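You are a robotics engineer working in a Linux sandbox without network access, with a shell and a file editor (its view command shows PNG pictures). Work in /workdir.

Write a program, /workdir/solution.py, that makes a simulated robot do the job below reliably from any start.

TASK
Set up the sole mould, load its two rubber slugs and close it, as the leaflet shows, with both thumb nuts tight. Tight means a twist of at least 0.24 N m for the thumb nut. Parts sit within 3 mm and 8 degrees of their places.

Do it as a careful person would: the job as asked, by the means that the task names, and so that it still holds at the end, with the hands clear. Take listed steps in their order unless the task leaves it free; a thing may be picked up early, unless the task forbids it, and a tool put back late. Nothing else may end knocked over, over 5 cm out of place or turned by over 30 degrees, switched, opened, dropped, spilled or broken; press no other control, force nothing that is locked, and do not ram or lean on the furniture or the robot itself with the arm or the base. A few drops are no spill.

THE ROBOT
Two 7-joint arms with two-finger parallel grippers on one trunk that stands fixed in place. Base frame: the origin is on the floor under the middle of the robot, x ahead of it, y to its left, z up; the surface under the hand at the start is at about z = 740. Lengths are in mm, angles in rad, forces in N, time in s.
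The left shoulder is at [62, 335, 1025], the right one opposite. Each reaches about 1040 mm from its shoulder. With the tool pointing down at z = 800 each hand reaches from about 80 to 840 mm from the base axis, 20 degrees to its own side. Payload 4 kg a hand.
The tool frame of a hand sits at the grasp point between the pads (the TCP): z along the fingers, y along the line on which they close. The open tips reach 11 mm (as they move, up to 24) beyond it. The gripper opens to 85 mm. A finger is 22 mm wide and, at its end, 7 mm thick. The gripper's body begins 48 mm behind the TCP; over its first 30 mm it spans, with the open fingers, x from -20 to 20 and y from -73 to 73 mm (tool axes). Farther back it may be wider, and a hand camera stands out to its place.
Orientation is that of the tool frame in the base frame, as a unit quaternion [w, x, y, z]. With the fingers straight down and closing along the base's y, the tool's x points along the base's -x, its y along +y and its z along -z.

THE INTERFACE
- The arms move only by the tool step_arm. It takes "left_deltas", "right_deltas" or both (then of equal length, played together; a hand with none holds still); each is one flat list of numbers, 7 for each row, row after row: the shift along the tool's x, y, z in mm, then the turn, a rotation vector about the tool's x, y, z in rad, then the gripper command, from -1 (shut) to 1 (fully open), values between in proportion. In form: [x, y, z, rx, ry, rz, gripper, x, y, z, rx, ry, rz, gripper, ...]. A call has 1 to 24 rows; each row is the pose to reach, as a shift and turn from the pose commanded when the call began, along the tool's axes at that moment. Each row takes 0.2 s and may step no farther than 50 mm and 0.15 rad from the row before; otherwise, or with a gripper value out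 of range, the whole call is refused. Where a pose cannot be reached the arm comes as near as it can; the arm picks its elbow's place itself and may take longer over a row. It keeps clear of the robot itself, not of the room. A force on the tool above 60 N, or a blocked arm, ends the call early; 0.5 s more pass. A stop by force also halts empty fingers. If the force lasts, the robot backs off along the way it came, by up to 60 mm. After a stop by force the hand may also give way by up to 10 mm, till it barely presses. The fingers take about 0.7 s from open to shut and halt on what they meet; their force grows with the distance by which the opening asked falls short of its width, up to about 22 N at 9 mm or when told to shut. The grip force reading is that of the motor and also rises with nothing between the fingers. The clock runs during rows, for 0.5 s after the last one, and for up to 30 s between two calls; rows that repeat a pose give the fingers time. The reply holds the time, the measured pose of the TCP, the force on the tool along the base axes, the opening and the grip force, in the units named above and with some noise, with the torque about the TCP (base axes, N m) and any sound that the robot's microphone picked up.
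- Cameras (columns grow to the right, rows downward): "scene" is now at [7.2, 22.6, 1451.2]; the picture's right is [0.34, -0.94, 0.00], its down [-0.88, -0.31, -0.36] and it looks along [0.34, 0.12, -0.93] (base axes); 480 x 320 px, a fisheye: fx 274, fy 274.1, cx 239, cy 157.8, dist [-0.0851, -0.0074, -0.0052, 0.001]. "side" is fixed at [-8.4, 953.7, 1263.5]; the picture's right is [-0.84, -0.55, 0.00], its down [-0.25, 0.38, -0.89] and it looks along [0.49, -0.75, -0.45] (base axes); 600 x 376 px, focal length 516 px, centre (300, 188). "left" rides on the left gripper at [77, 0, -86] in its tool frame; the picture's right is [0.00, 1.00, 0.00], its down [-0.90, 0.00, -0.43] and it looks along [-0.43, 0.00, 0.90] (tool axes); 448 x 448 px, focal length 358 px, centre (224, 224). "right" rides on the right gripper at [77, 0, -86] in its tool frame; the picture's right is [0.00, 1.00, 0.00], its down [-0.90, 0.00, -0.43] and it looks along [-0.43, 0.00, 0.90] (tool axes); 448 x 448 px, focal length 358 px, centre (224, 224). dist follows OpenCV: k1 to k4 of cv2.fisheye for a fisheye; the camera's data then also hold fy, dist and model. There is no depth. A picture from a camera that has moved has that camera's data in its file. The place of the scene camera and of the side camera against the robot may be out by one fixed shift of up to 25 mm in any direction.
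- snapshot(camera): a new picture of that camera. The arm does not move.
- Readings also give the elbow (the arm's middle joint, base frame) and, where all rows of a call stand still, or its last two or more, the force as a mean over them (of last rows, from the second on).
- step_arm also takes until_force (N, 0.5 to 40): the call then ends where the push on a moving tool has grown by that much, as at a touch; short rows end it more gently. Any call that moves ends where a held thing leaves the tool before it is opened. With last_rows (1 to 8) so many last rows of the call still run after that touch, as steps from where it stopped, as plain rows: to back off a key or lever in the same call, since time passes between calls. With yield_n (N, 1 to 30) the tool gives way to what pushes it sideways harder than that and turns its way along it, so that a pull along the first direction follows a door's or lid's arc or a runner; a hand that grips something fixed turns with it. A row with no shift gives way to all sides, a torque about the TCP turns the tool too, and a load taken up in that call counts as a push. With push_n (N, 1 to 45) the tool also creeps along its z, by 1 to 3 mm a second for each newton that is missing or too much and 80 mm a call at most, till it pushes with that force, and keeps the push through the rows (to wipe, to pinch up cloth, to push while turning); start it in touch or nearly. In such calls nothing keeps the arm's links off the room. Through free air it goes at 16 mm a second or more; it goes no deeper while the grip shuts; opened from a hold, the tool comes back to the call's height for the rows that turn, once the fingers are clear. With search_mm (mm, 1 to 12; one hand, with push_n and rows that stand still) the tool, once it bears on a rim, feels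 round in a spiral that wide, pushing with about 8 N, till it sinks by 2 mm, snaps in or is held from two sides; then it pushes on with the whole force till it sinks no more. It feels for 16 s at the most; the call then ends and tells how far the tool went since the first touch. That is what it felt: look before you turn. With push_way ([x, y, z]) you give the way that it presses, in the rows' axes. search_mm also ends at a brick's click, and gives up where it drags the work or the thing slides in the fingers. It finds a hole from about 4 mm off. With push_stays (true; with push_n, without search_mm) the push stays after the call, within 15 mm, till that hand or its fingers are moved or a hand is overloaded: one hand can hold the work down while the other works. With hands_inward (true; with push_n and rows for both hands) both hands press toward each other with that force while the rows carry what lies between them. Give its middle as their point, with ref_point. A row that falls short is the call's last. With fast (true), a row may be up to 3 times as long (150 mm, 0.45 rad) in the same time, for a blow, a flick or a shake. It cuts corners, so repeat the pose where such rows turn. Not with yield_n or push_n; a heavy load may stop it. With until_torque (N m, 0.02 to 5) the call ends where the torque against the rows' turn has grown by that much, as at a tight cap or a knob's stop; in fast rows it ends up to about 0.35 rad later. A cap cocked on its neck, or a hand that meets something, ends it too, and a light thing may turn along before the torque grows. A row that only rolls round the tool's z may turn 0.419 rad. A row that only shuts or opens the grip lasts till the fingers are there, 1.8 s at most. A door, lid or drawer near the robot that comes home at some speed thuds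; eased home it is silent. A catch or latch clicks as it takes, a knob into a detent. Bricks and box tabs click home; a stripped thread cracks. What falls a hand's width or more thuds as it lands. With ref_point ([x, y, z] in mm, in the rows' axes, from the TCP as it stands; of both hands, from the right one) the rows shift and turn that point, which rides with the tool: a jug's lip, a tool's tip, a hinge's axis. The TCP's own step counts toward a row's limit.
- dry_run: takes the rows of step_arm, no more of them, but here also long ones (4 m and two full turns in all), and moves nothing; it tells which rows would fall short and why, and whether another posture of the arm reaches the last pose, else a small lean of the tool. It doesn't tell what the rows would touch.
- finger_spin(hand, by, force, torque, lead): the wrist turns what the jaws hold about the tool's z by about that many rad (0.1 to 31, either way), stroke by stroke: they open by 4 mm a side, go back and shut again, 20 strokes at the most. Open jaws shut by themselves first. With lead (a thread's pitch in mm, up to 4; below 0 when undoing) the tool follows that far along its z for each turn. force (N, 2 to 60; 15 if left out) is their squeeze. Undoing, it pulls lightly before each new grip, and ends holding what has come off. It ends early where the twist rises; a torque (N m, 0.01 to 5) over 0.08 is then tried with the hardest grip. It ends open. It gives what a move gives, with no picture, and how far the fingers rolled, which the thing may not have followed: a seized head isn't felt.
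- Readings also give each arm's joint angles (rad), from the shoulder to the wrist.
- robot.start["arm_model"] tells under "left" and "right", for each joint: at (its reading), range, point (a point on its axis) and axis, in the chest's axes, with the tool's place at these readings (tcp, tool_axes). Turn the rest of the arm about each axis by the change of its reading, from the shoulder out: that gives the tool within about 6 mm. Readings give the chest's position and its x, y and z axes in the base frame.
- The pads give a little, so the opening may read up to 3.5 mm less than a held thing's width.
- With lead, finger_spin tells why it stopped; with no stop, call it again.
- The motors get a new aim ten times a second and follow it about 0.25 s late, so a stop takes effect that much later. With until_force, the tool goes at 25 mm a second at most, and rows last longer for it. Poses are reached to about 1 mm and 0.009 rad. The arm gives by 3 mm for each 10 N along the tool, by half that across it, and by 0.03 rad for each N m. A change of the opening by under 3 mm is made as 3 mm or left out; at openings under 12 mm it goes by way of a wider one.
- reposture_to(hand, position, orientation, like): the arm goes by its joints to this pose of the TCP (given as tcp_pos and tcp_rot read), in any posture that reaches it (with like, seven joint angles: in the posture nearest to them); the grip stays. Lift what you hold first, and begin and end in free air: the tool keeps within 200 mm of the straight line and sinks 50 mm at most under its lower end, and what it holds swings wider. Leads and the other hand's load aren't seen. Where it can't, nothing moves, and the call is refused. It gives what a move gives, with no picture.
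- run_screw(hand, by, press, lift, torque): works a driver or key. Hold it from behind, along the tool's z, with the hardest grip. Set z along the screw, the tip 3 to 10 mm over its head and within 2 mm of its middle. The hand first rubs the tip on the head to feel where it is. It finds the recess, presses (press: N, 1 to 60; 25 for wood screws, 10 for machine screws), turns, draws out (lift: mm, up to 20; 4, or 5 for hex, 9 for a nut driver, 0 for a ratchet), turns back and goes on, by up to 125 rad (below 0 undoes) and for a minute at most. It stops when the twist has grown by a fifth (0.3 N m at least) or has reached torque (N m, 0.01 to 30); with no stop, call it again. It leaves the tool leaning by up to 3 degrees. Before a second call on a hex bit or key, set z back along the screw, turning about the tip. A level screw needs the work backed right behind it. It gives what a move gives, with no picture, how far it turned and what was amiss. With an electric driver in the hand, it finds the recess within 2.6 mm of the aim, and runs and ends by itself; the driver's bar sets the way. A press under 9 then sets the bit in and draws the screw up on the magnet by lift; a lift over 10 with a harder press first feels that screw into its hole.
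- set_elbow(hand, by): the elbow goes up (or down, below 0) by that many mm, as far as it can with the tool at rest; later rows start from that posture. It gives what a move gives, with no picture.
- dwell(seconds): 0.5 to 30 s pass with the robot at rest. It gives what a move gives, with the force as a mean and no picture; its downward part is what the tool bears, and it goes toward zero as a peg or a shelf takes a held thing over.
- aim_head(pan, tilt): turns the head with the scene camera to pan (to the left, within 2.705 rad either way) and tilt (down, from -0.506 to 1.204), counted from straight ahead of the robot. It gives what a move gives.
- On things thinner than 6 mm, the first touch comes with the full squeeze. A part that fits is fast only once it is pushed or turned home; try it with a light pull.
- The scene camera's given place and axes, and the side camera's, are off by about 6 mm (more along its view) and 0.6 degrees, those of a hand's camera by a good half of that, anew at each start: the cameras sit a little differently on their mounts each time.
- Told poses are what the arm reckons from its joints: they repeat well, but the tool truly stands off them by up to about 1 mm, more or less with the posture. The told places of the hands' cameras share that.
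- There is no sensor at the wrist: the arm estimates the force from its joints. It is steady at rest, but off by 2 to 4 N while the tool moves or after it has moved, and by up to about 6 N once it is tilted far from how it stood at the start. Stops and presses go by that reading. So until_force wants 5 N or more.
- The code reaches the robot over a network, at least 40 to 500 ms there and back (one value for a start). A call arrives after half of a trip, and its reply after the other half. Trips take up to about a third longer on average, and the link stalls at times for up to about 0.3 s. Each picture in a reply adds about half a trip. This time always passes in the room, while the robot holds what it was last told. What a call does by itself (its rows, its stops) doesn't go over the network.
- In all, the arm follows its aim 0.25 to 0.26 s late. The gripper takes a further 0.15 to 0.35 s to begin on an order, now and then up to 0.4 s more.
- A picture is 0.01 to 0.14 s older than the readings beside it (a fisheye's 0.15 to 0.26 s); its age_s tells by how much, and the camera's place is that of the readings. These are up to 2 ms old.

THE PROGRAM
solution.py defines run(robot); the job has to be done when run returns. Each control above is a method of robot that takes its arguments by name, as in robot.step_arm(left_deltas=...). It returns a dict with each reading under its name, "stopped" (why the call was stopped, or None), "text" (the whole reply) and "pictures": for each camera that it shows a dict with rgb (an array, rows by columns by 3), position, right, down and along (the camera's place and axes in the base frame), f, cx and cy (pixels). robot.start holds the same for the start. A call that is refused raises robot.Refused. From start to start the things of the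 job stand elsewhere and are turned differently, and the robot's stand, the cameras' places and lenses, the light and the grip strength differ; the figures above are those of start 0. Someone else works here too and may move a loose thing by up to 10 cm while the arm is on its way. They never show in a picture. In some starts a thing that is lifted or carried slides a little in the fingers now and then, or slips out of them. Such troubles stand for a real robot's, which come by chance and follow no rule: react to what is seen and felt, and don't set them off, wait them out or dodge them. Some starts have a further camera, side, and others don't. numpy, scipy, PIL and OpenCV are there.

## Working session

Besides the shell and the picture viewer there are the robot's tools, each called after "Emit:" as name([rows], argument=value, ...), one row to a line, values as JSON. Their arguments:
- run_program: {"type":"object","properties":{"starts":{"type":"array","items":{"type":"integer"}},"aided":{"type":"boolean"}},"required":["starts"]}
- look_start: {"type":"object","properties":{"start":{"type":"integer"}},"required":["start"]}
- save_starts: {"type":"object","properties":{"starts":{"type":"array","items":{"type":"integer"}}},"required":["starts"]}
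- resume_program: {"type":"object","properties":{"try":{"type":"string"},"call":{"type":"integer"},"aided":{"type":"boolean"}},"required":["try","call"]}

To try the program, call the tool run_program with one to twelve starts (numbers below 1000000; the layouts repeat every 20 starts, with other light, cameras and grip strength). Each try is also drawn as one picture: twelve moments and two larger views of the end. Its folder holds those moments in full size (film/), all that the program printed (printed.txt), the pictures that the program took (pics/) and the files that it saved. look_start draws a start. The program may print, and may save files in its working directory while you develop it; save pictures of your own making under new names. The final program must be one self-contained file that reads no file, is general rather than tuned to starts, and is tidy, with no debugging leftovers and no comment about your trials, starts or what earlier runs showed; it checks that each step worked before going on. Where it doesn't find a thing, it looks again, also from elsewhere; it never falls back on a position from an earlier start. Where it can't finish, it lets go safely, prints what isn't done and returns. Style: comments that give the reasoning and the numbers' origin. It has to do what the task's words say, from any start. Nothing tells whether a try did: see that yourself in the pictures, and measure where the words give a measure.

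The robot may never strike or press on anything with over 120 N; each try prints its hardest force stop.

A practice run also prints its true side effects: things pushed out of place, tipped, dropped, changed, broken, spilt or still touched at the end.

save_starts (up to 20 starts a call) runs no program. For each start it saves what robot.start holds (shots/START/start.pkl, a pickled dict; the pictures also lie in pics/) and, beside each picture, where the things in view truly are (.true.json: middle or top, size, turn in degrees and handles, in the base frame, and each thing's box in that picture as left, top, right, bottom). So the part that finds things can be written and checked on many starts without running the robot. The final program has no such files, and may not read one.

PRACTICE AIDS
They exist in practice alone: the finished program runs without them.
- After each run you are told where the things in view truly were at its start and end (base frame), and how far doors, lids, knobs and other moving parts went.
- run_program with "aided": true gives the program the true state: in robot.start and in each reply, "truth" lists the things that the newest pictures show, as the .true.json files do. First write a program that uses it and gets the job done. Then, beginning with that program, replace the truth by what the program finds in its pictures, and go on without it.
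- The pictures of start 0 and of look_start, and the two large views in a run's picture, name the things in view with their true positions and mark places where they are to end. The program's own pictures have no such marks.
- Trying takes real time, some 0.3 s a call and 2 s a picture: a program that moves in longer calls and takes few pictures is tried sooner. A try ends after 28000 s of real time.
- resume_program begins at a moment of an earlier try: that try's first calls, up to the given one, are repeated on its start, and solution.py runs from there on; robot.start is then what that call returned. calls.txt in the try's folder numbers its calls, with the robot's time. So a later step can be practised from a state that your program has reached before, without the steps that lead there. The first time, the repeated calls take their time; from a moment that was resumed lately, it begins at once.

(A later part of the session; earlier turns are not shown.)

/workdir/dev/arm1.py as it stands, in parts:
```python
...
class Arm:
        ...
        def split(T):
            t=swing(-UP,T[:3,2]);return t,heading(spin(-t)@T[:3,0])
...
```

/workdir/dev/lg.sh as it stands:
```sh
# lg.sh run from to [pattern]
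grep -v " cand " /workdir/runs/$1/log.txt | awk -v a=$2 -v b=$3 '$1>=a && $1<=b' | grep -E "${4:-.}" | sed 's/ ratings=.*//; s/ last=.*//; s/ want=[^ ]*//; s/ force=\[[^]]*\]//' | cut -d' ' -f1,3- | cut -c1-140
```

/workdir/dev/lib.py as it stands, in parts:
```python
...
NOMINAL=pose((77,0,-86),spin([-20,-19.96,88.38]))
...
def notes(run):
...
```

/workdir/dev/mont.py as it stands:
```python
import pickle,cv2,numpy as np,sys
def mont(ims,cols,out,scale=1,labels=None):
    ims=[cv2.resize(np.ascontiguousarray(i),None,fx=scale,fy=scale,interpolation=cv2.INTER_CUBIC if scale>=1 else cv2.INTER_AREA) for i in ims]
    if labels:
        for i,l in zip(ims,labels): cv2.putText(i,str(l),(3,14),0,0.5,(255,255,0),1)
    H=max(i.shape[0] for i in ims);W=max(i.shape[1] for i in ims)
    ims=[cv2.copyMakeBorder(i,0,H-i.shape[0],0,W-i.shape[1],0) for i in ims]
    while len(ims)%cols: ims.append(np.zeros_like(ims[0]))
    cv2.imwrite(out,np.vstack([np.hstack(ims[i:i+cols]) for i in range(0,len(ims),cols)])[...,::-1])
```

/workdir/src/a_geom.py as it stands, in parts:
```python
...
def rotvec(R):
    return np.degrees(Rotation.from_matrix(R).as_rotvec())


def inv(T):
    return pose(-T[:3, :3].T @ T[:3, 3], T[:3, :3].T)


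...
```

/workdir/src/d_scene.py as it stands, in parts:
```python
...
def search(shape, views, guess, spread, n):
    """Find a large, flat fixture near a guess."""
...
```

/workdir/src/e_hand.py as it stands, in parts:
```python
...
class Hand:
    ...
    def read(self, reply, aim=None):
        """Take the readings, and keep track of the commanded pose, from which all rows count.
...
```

```bash
cd /workdir; sh dev/lg.sh 015_start49 440 530 | grep -v " mould " | cut -c1-125| head -70; grep -c rubbed runs/01[35]_*/log.txt
```

```text
440 near err=[-0.03 0.5 0.13]
441 down err=[0.07 -0.6 0.33] width=25.2
444 seated red half s0.87 tru[-0.75 -0.09 -0.7]t0 off=[0.11 0.48 0] turn=[0.27 0.33 0.24]
449 base base s0.88 moved=[0.44 0.01]
449 seated size insert s0.81 tru[-1.8 0.3 0.67]t0 off=[0.72 -0.48 1.5] turn=[-0.28 1.2 0.02]
449 seated core pin s0.77 tru[-0.97 -0.34 0.69]t0 off=[0.37 -0.92 1.2] turn=[0.54 -0.53 -0.08]
449 seated core pin s0.80 tru[-1.4 0.14 0.56]t0 off=[0.91 -0.58 1.2] turn=[0.44 0.02 -0.08]
449 seated core pin s0.78 tru[-1.4 -0.43 0.46]t0 off=[0.51 -0.78 1.1] turn=[0.37 -0.61 -0.09]
449 seated core pin s0.69 tru[-1.1 -0.71 0.97]t0 off=[0.78 0.03 1.7] turn=[-0.42 -0.7 -0.1]
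449 seated slug s0.76 tru[-1.1 -0.65 0.43]t0 off=[1.2 -1.1 1.6] turn=[0.08 -0.03 -0.11]
454 seated slug s0.78 tru[-0.72 -0.55 0.43]t0 off=[0.9 -0.56 1.5] turn=[0.01 -0.08 -0.11]
454 seated slug s0.81 tru[-1.1 -0.07 0.94]t0 off=[0.63 0.57 2.0] turn=[-0.25 -0.15 -0.11]
454 seated guide pin s0.71 tru[-1.5 0.36 0.9]t0 off=[0.52 -1.0 2.0] turn=[-0.29 0.37 -0.12]
459 seated guide pin s0.77 tru[-1.6 -0.16 0.59]t0 off=[1.1 -1.0 1.8] turn=[-0.33 -0.98 -0.11]
459 seated guide pin s0.76 tru[-1.1 0.71 0.2]t0 off=[0.59 -0.68 1.5] turn=[0.46 0.3 -0.12]
459 seated guide pin s0.68 tru[-1.6 -0.27 0.66]t0 off=[1.6 -0.42 2.0] turn=[0.01 -0.23 -0.13]
464 seated guide pin s0.70 tru[-0.83 -0.27 0.49]t0 off=[1.7 -0.21 1.7] turn=[0.26 -0.33 -0.11]
464 seated guide pin s0.59 tru[-1.6 0.04 0.65]t0 off=[0.87 -0.51 1.8] turn=[0.55 0.4 -0.12]
464 seated silver half s0.94 tru[-1.2 0.31 0.13]t0 off=[0.93 -0.71 1.5] turn=[-0.42 -0.24 -0.41]
464 seated red half s0.88 tru[-1.2 -0.4 0.24]t0 off=[0.38 -0.32 1.6] turn=[-0.41 -0.43 0.11]
466 plan left guide pin c3.0 p0 o16 seat[449.0 146.0]
468 measure guide pin s0.44 [448.7 146.5 803.0] t0 joint=0.37 moved=[-0.17 0.42 26.0]
468 TROUBLE text=the guide pin is not where it was
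474 base base s0.89 moved=[0.31 0.05]
474 seated size insert s0.83 tru[-1.8 0.61 0.16]t0 off=[0.64 -0.5 1.5] turn=[0.03 1.0 -0.13]
474 seated core pin s0.76 tru[-1.1 0.06 0.4]t0 off=[0.19 -0.91 1.4] turn=[0.31 -0.62 -0.1]
474 seated core pin s0.80 tru[-1.7 0.31 0.45]t0 off=[0.93 -0.69 1.5] turn=[0.44 -0.44 -0.1]
474 seated core pin s0.79 tru[-1.4 -0.16 -0.05]t0 off=[0.42 -0.66 1.1] turn=[0.23 -0.9 -0.09]
474 seated core pin s0.72 tru[-1.4 -0.33 0.83]t0 off=[0.57 -0.01 1.8] turn=[-0.78 -0.74 -0.09]
474 seated slug s0.78 tru[-1.0 -0.33 0.18]t0 off=[1.1 -0.79 1.5] turn=[-0.29 0.1 -0.09]
474 seated slug s0.80 tru[-1.2 0.25 0.17]t0 off=[0.48 0.62 1.7] turn=[-0.49 -0.31 -0.09]
474 seated guide pin s0.75 tru[-1.4 0.48 0.08]t0 off=[0.93 -0.64 1.7] turn=[0.28 -0.48 -0.09]
474 seated guide pin s0.67 tru[-2.1 -0.78 0.73]t0 off=[1.8 -0.71 1.9] turn=[-0.23 -1.2 -0.1]
478 seated guide pin s0.79 tru[-1.3 -0.37 0.19]t0 off=[0.12 -0.65 1.4] turn=[0.24 -1.3 -0.01]
478 seated silver half s0.94 tru[-1.1 0.6 -0.42]t0 off=[0.54 -0.47 1.0] turn=[-0.3 -0.14 -0.38]
478 seated red half s0.86 tru[-1.2 -0.09 -0.22]t0 off=[0.2 -0.01 1.2] turn=[0.42 -0.31 0.12]
484 plan left guide pin c5.2 p26 o16 seat[449.0 146.0]
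486 measure guide pin s0.10 [529.9 294.4 793.0] t0 joint=0.4 moved=[1.4 0.01 16.0]
486 TROUBLE text=the guide pin is not where it was
491 base base s0.88 moved=[0.28 0.02]
491 seated size insert s0.78 tru[-1.8 0.5 0.3]t0 off=[0.87 -0.28 1.7] turn=[0.1 0.81 -0.17]
491 seated core pin s0.76 tru[-1.4 -0.05 0.42]t0 off=[0.41 -0.97 1.5] turn=[0.13 -1.2 -0.16]
491 seated core pin s0.79 tru[-1.7 0.36 0.05]t0 off=[0.99 -0.57 1.2] turn=[0.17 -0.92 -0.17]
491 seated core pin s0.77 tru[-1.6 -0.48 0.11]t0 off=[0.86 -0.68 1.3] turn=[0.06 -1.4 -0.17]
491 seated core pin s0.69 tru[-1.5 -0.42 0.82]t0 off=[0.77 0.21 1.7] turn=[-0.91 -0.33 -0.17]
491 seated slug s0.76 tru[-1.1 -0.43 0.04]t0 off=[1.3 -0.53 1.4] turn=[-0.06 -0.21 -0.17]
491 seated slug s0.80 tru[-1.0 0.05 0.45]t0 off=[0.79 1.0 1.9] turn=[-0.13 -0.24 -0.17]
496 seated slug s0.74 tru[-1.3 0.13 0.14]t0 off=[0.24 0.75 1.5] turn=[0.14 0.11 -0.12]
496 seated guide pin s0.69 tru[-0.91 1.1 0.11]t0 off=[0.34 0.07 1.6] turn=[0.39 0.36 -0.13]
496 seated guide pin s0.61 tru[-1.9 0.18 0.16]t0 off=[0.9 -0.12 1.2] turn=[0.33 0.06 -0.14]
496 seated silver half s0.88 tru[-1.1 0.61 -0.55]t0 off=[0.82 0 0.76] turn=[-0.31 -0.22 -0.46]
496 seated red half s0.83 tru[-1.2 -0.18 -0.18]t0 off=[0.33 0.4 1.0] turn=[0.78 -0.43 0.06]
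498 plan left guide pin c2.7 p0 o16 seat[449.0 146.0]
500 measure guide pin s0.72 [488.9 114.1 793.0] t0 joint=0.7 moved=[0.1 -0.18 0]
500 plan left guide pin c2.8 p0 o16 seat[449.0 146.0]
503 grasp guide pin s1.00 short=0.65 width=9.2
506 TROUBLE text=the guide pin is caught in the mould
511 base base s0.86 moved=[0.36 0.01]
511 seated size insert s0.79 tru[-2.0 0.48 0.18]t0 off=[0.69 -0.41 1.5] turn=[0.47 0.97 -0.47]
511 seated core pin s0.76 tru[-1.6 -0.3 0.94]t0 off=[0.44 -1.2 1.9] turn=[0.45 -0.69 -0.18]
515 seated core pin s0.74 tru[-1.2 -0.27 0.58]t0 off=[0.19 -1.3 1.4] turn=[-0.62 -0.99 -0.15]
515 seated core pin s0.79 tru[-1.8 0.16 0.35]t0 off=[0.96 -0.74 1.3] turn=[0.37 -1.1 -0.18]
515 seated core pin s0.77 tru[-1.8 -0.4 -0.11]t0 off=[0.57 -0.93 1.1] turn=[0.03 -1.2 -0.19]
515 seated core pin s0.73 tru[-1.5 -0.38 0.72]t0 off=[0.52 0.11 1.6] turn=[-0.71 -0.62 -0.2]
515 seated slug s0.76 tru[-1.2 -0.57 0.13]t0 off=[1.2 -0.7 1.4] turn=[-0.26 -0.16 -0.2]
515 seated slug s0.83 tru[-1.2 -0.03 0.32]t0 off=[0.67 0.75 1.9] turn=[-0.37 -0.2 -0.2]
515 seated guide pin s0.76 tru[-1.3 0.77 -0.2]t0 off=[0.62 -0.5 1.6] turn=[0.5 0.06 -0.2]
515 seated guide pin s0.64 tru[-2.2 -0.21 0.23]t0 off=[1.1 -0.51 1.4] turn=[0.07 -0.43 -0.2]
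515 seated silver half s0.90 tru[-1.2 0.51 -0.55]t0 off=[0.81 -0.29 1.1] turn=[-0.28 -0.29 -0.55]
515 seated red half s0.83 tru[-1.3 -0.23 -0.17]t0 off=[0.22 0.09 1.4] turn=[0.79 -0.45 -0.01]
runs/013_start40/log.txt:0
runs/013_start41/log.txt:1
runs/013_start43/log.txt:13
runs/013_start46/log.txt:0
runs/013_start49/log.txt:0
runs/013_start55/log.txt:18
runs/015_start40/log.txt:2
runs/015_start41/log.txt:0
runs/015_start43/log.txt:1
runs/015_start49/log.txt:5
```

```bash
cd /workdir; for r in runs/01[235]_*; do echo "== $r: $(grep -c ' grasp ' $r/log.txt) grasps"; grep -E "TROUBLE|left the|leaves|slid" $r/log.txt | cut -d' ' -f1,3- | cut -c1-110 | sed 's/TROUBLE text=//' | awk '{k=$0; sub(/^[0-9]+ /,"",k); if(!(k in s)){s[k]=1; print}}' | head -7; done
```

```text
== runs/012_start40: 26 grasps
214 the core pin does not go into its place
414 the silver half does not go into its place
== runs/013_start40: 5 grasps
85 the size insert does not go into its place
243 the heel plate does not go into its place
243 there is no room to put the heel plate down
== runs/013_start41: 23 grasps
175 the core pin does not go into its place
345 reply stopped=stopped in row 9 (left hand): the held thing left the tool; the commanded pose is now the me
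345 the core pin left the fingers
359 the core pin is not where it was
486 the slug is not where it was
516 the slug does not sit right
598 the guide pin is not where it was
== runs/013_start43: 24 grasps
163 the toe plate does not go into its place
309 the slug is not where it was
602 the thumb nut does not go into its place
685 reply stopped=stopped in row 2 (right hand): the held thing left the tool; the commanded pose is now the m
685 the thumb nut left the fingers
699 the thumb nut is not where it was
740 reply stopped=stopped in row 4 (right hand): the held thing left the tool; the commanded pose is now the m
== runs/013_start46: 4 grasps
99 the size insert does not go into its place
== runs/013_start49: 14 grasps
66 no grip is free on the size insert
81 the size insert is hard to make out
108 the size insert does not go into its place
330 the core pin does not go into its place
459 the guide pin does not go into its place
460 reply stopped=stopped in row 16 (left hand): the held thing left the tool; the commanded pose is now the m
460 the guide pin left the fingers
== runs/013_start55: 27 grasps
411 the silver half does not go into its place
627 the thumb nut does not go into its place
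677 the right arm does not get to its pose
729 the collar does not go into its place
== runs/015_start40: 20 grasps
86 the heel plate is not where it was
== runs/015_start41: 23 grasps
529 the thumb nut does not go into its place
604 the mould's base is not in sight
== runs/015_start43: 26 grasps
516 the thumb nut does not go into its place
== runs/015_start49: 18 grasps
406 the red half does not go into its place
468 the guide pin is not where it was
506 the guide pin is caught in the mould
```

```bash
cd /workdir; cat > dev/slides.py <<'E'
import re,sys,glob
for r in sorted(glob.glob('/workdir/runs/'+sys.argv[1])):
    first=False;o=[]
    for l in open(r+'/log.txt'):
        if ' grasp ' in l: first=True
        elif ' load ' in l and first:
            first=False
            off=[float(x) for x in re.search(r'off=\[([^]]*)\]',l).group(1).split()]
            if max(abs(off[0]),abs(off[2]))>1.6 or abs(off[4])>2.2: o.append(l.split()[0]+' '+l.split()[3]+' '+str([off[0],off[2],off[4]]))
    print(r[-11:],'; '.join(o))
E
python3 dev/slides.py '01[235]_*'
```

```text
012_start40 73 size [2.9, -0.56, -0.34]; 195 core [4.5, -4.4, 10.5]; 275 slug [-1.5, 2.5, -2.0]; 323 guide [-2.6, 3.6, 1.4]; 393 silver [-0.41, -10.1, -7.6]; 435 silver [1.4, -5.7, 3.5]; 521 silver [3.9, -6.9, 2.9]; 565 silver [1.6, -5.9, 3.5]; 606 silver [-1.5, -5.1, -6.1]; 650 silver [-0.2, -6.0, -5.7]; 692 silver [0.32, -9.5, -8.5]; 736 silver [-0.45, -4.6, -2.3]; 778 silver [-1.2, -9.2, -9.4]; 825 silver [-1.3, -5.3, -6.2]; 868 silver [-1.2, -6.8, -6.4]
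013_start40 69 size [2.8, -0.39, -1.7]
013_start41 104 heel [0.7, 2.8, -0.08]; 135 toe [-1.4, 5.0, 0.37]; 570 guide [-1.9, 2.6, -0.05]; 656 silver [0.11, 2.5, -2.1]
013_start43 527 collar [-1.7, 1.4, 1.0]; 560 collar [-1.4, 1.7, 2.2]; 579 thumb [-1.1, 1.4, 2.6]; 720 thumb [2.0, 5.7, -1.8]
013_start46 
013_start49 92 size [-0.06, 3.6, 2.8]; 443 guide [2.6, 1.8, 5.4]
013_start55 
015_start40 
015_start41 117 toe [0.06, 1.2, -4.6]
015_start43 281 guide [1.3, 2.5, 1.4]; 430 lid [0.26, 6.3, 0.03]
015_start49 388 red [-1.7, 2.3, -2.6]
```

```bash
cd /workdir; for r in 015_start40 015_start43; do grep -B5 -A2 rubbed runs/$r/log.txt | grep -v " mould " | cut -d' ' -f1,3- | cut -c1-130; done; for r in 015_start40 015_start41 015_start43 015_start49; do grep " down " runs/$r/log.txt | sed 's/.*err=\[\([^]]*\)\].*/\1/' | awk '{printf "%s ", $3}'; echo; done
```

```text
338 near err=[0.63 0.22 -0.27]
339 down err=[0.33 0.42 2.9] force=[2.7 -1.1 -0.2] width=9.9
340 load guide pin s0.64 tru[-0.38 0.12 2.2]t0 rated=[0.64 0.39] off=[0 0.04 0.1 -0.02 -0.07 -0.08]
340 under low=2.2 high=3.3
342 rubbed err=[0.15 -0.13 2.7] force=[0.4 -1.4 11.0] width=9.9
346 seated guide pin s0.80 tru[-0.91 0.15 0.09]t0 off=[-0.46 -0.51 0.62] turn=[-0.95 -0.03 0.03] ratings=[0.8 0.97]
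--
380 near err=[-0.25 -0.15 0.26]
381 down err=[0.85 0.55 18.5] force=[-0.6 -1.2 -3.5] width=25.2
382 load red half s0.80 tru[-0.36 0.25 -1.0]t5 rated=[0.51 0.8] off=[-0.04 -0.07 -1.0 -0.07 -4.6 -0.43]
382 under low=11.9 high=26.2
384 rubbed err=[-0 -0.28 0.38] force=[-1.3 -0.3 5.3] width=25.2
388 seated red half s0.85 tru[-0.35 0.33 -0.14]t0 off=[-0.72 0.26 0.27] turn=[0.47 0.05 0.45] ratings=[0.85 0.96]
283 near err=[-0.46 0.37 0.24]
284 down err=[0.54 0.57 4.3] force=[-0.7 1.8 1.0] width=9.6
285 load guide pin s0.45 tru[0.37 2.1 1.6]t0 rated=[0.25 0.45] off=[1.4 -0.07 2.5 0.34 1.8 -0.16]
285 under low=1.5 high=2.8
287 rubbed err=[-0.3 0.48 1.7] force=[-0.8 3.8 6.6] width=9.6
291 seated guide pin s0.83 tru[0.03 0.04 -0.38]t0 off=[0.28 0.33 -0.27] turn=[-0.11 -0.38 -0.11] ratings=[0.83 0.99]
0.62 0.41 0.27 0.27 0.15 0.53 0.62 0.26 0.51 0.04 0.37 0.31 14.3 2.9 0.33 18.5 0.25 -0.11 0.41 1.8 2.1 9.2 1.2 1.6 1.4 
0.41 0.13 7.5 10.2 8.2 0.17 0.35 9.0 10.7 11.2 0.55 0.32 10.6 9.6 11.5 0.83 0.26 0.19 0.32 -0.01 0.26 -0.19 0.6 0.37 0.57 0.43 0.02 1.8 2.6 2.9 3.1 2.7 0.03 1.8 5.1 2.3 7.5 9.5 0.61 2.3 1.8 2.1 2.1 2.1 7.6 0.22 2.7 2.4 2.5 2.4 2.1 0.34 
0.21 0.29 -0.03 0.27 1.4 0.43 0.23 0.33 -0.01 0.16 4.3 -0.25 0.31 0.13 0.39 -0.11 -0.45 0.22 -0.09 2.2 7.1 3.4 3.2 2.8 0.7 2.0 1.9 9.4 2.1 2.1 1.8 1.7 7.4 3.0 2.9 0.61 2.0 2.0 6.9 3.7 3.7 1.2 1.5 1.5 2.0 8.9 1.7 0.2 1.6 1.8 1.8 1.7 7.5 0.79 1.4 
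0.24 7.7 1.2 0.52 0.54 0.61 -0.18 0.08 0.71 0.55 -0.25 0.46 0.43 0.33 0.92 -0.14 20.0 18.2 18.1 17.7 17.3 -0.34 0.33 
```

```bash
cd /workdir; sh dev/lg.sh 015_start41 110 215 | grep -vE " plan | under " | cut -c1-118
```

```text
110 measure toe plate s0.88 [449.4 -101.4 753.9] t0 tru[1.4 1.6 -0.12]t0 joint=0.85 moved=[1.4 1.6 -0.01]
113 grasp toe plate s1.00 tru[1.4 1.6 -0.12]t0 short=0.57 width=59.2
117 load toe plate s0.88 tru[0.59 1.7 0.18]t5 rated=[0.55 0.88] off=[0.06 0.06 1.2 -0.07 -4.6 0.28]
117 mould base s0.79 n=123 off=[0.36 0.51 -0.48 -0.1]
119 near err=[-0.49 0.03 -0.04]
120 down err=[0.11 -0.47 7.5] width=59.2
121 load toe plate s0.68 tru[0.03 0.28 2.0]t9 rated=[0.49 0.68] off=[0.87 0.23 0.01 0.03 -5.4 0.35]
121 mould base s0.77 n=99 off=[0.15 0.4 -0.44 -0]
124 near err=[-0.21 -0.26 0.56]
125 down err=[-0.01 -0.36 10.2] width=59.2
126 load toe plate s0.91 tru[-0.02 1.9 -0.15]t5 rated=[0.63 0.91] off=[-1.3 -0.14 2.7 0.09 -5.1 -0.1]
126 mould base s0.75 n=115 off=[0.13 0.29 -0.42 -0.1]
129 near err=[0.21 -0.03 -0.03]
130 down err=[-0.49 -1.0 8.2] width=59.2
131 load toe plate s0.89 tru[-0.16 1.4 -0.03]t6 rated=[0.69 0.89] off=[-0.06 0.04 0.7 0.09 -3.9 0.19]
131 mould base s0.78 n=115 off=[-0.07 0.18 -0.53 -0.09]
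134 near err=[0.37 0.08 0.07]
135 down err=[0.27 0.58 0.17] width=59.2
138 mould base s0.81 n=123 off=[-0.16 0.45 -0.65 -0.12]
138 seated toe plate s0.95 tru[-0.7 2.0 -0.6]t0 off=[0.51 -0.33 0.12] turn=[0.48 -0.97 0]
145 measure core pin s0.79 [520.7 -50.4 761.3] t0 tru[0.66 1.6 0.26]t0 joint=0.73 moved=[0.83 1.5 0.02]
148 grasp core pin s1.00 tru[0.66 1.6 0.26]t0 short=0.61 width=10.0
151 load core pin s0.76 tru[-0.85 1.3 -0.49]t1 rated=[0.76 0.77] off=[-0.2 -0.02 -0.04 0.01 0.21 0]
151 mould base s0.84 n=90 off=[-0.03 0.66 -0.63 -0.1]
154 near err=[0.02 0.71 -0.35]
155 down err=[0.52 -0.49 0.35] width=10.0
158 mould base s0.83 n=117 off=[-0.06 0.73 -0.37 -0.12]
158 seated core pin s0.78 tru[-0.49 1.3 0.24]t0 off=[0.6 0.88 0.23] turn=[0.34 -1.1 0.12]
164 measure core pin s0.76 [520.7 -114.6 761.3] t0 tru[0.69 1.4 0.26]t0 joint=0.72 moved=[0.81 1.0 0.01]
167 grasp core pin s1.00 tru[0.69 1.4 0.26]t0 short=0.63 width=9.6
170 load core pin s0.71 tru[0.41 2.0 -0.76]t0 rated=[0.71 0.7] off=[-0.46 -0.06 -0.18 -0.03 0.25 -0]
170 mould base s0.79 n=116 off=[0.2 0.82 -0.37 -0.15]
172 near err=[0.13 -0.08 0.29]
173 down err=[0.53 0.12 9.0] width=9.6
174 load core pin s0.69 tru[0.14 1.4 0.33]t1 rated=[0.69 0.7] off=[0.69 0.08 -1.4 -0.01 -0.24 0.01]
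174 mould base s0.78 n=103 off=[0.42 0.87 -0.46 -0.17]
177 near err=[-0.26 0.13 -0.03]
178 down err=[0.04 -0.77 10.7] width=9.6
179 load core pin s0.68 tru[0.12 1.4 0.36]t1 rated=[0.68 0.68] off=[-0.05 0.03 0.17 0.01 -0.1 0]
179 mould base s0.76 n=102 off=[0.33 0.68 -0.43 -0.2]
184 near err=[0.26 0.51 -0.13]
185 down err=[0.06 -0.09 11.2] width=9.6
186 load core pin s0.74 tru[-0.39 1.4 0.37]t1 rated=[0.74 0.74] off=[-0.44 -0.08 0.69 -0.06 0.08 -0]
186 mould base s0.77 n=95 off=[0.3 0.74 -0.4 -0.19]
189 near err=[-0.28 0.14 -0.45]
190 down err=[0.22 -0.06 0.55] width=9.6
193 mould base s0.81 n=147 off=[0.08 0.62 -0.17 -0.17]
193 seated core pin s0.83 tru[-0.24 1.9 0.42]t0 off=[0.87 -0.01 0.27] turn=[-0.26 -0.55 0.17]
198 measure core pin s0.77 [302.8 73.5 761.3] t0 tru[0.83 1.5 0.26]t0 joint=0.79 moved=[0.96 1.3 0.01]
201 grasp core pin s1.00 tru[0.83 1.5 0.26]t0 short=0.64 width=10.0
204 load core pin s0.75 tru[-0.59 1.6 0.05]t1 rated=[0.75 0.76] off=[0.29 -0.02 0.11 0.03 0.17 0]
204 mould base s0.88 n=85 off=[-0.05 0.53 -0.52 -0.1]
206 near err=[0.41 0.09 -0.68]
207 down err=[0.41 0.29 0.32] width=10.0
211 mould base s0.86 n=111 off=[-0.04 0.74 -0.47 -0.08]
211 seated core pin s0.73 tru[-0.35 1.8 0.42]t0 off=[0.08 0.06 0.44] turn=[-0.35 -0.73 0.08]
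```

```bash
cd /workdir; grep -h " survey " runs/015_*/log.txt | cut -c1-120; sh dev/lg.sh 015_start41 60 260 " plan " | awk '!s[$0]++' | cut -c1-70 | awk 'NR%2==0'; cat > dev/t.py <<'E'
exec(open('/workdir/dev/lib.py').read())
for r in (40,41,43,49):
    N=notes(f'015_start{r}');n=[n for n in N if n.tag=='survey'][0]
    print(r,[ (np.round((inv(NOMINAL)@c)[:3,3],1).tolist(),np.round(rotvec((inv(NOMINAL)@c)[:3,:3]),2).tolist()) for c,g in n.cal])
E
python3 dev/t.py
```

```text
58 113s survey [489.8 220.0 764.0] 1 1 1 1 1 1 2 2 2 4 4 fix[0.92 0.95 0.88 0.9 0.93 1.0 0.92]
68 140s survey [489.7 271.2 764.0] 1 1 1 1 1 1 2 2 2 4 4 fix[0.9 0.67 0.61 0.88 0.91 1.0 0.87]
65 128s survey [489.3 70.2 764.0] 1 1 1 1 1 1 2 2 2 4 4 fix[0.85 0.93 0.88 0.79 0.91 1.0 0.91]
63 138s survey [488.7 220.2 764.0] 1 1 1 1 1 1 2 2 2 4 4 fix[0.89 0.81 0.77 0.75 0.89 1.0 0.9]
74 plan left size insert c4.1 p14 o16 seat[489.0 271.0]
92 plan left heel plate c2.2 p0 o16 seat[489.0 316.0]
110 plan left toe plate c1.7 p0 o16 seat[490.0 226.0]
145 plan left core pin c1.8 p0 o16 seat[490.0 293.0]
164 plan left core pin c1.9 p0 o16 seat[490.0 250.0]
198 plan left core pin c2.2 p0 o16 seat[490.0 337.0]
221 plan right core pin c3.8 p26 o16 seat[495.0 206.0]
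40 [([5.1, 4.6, 2.6], [0.07, -0.14, -0.1]), ([-0.8, 2.6, 8.8], [0.04, 0.18, 0.37])]
41 [([2.6, 4.5, 5.2], [-0.35, -0.16, 0.04]), ([-0.4, 3.0, 0.9], [0.58, 0.34, -0.26])]
43 [([-2.6, 2.2, 3.8], [0.03, -0.14, 0.01]), ([0.7, -1.4, 0.4], [-0.22, 0.07, 0.04])]
49 [([0.4, 4.6, -4.2], [-0.03, -0.04, 0.27]), ([1.4, 1.3, -3.7], [0.31, 0.06, 0.2])]
```

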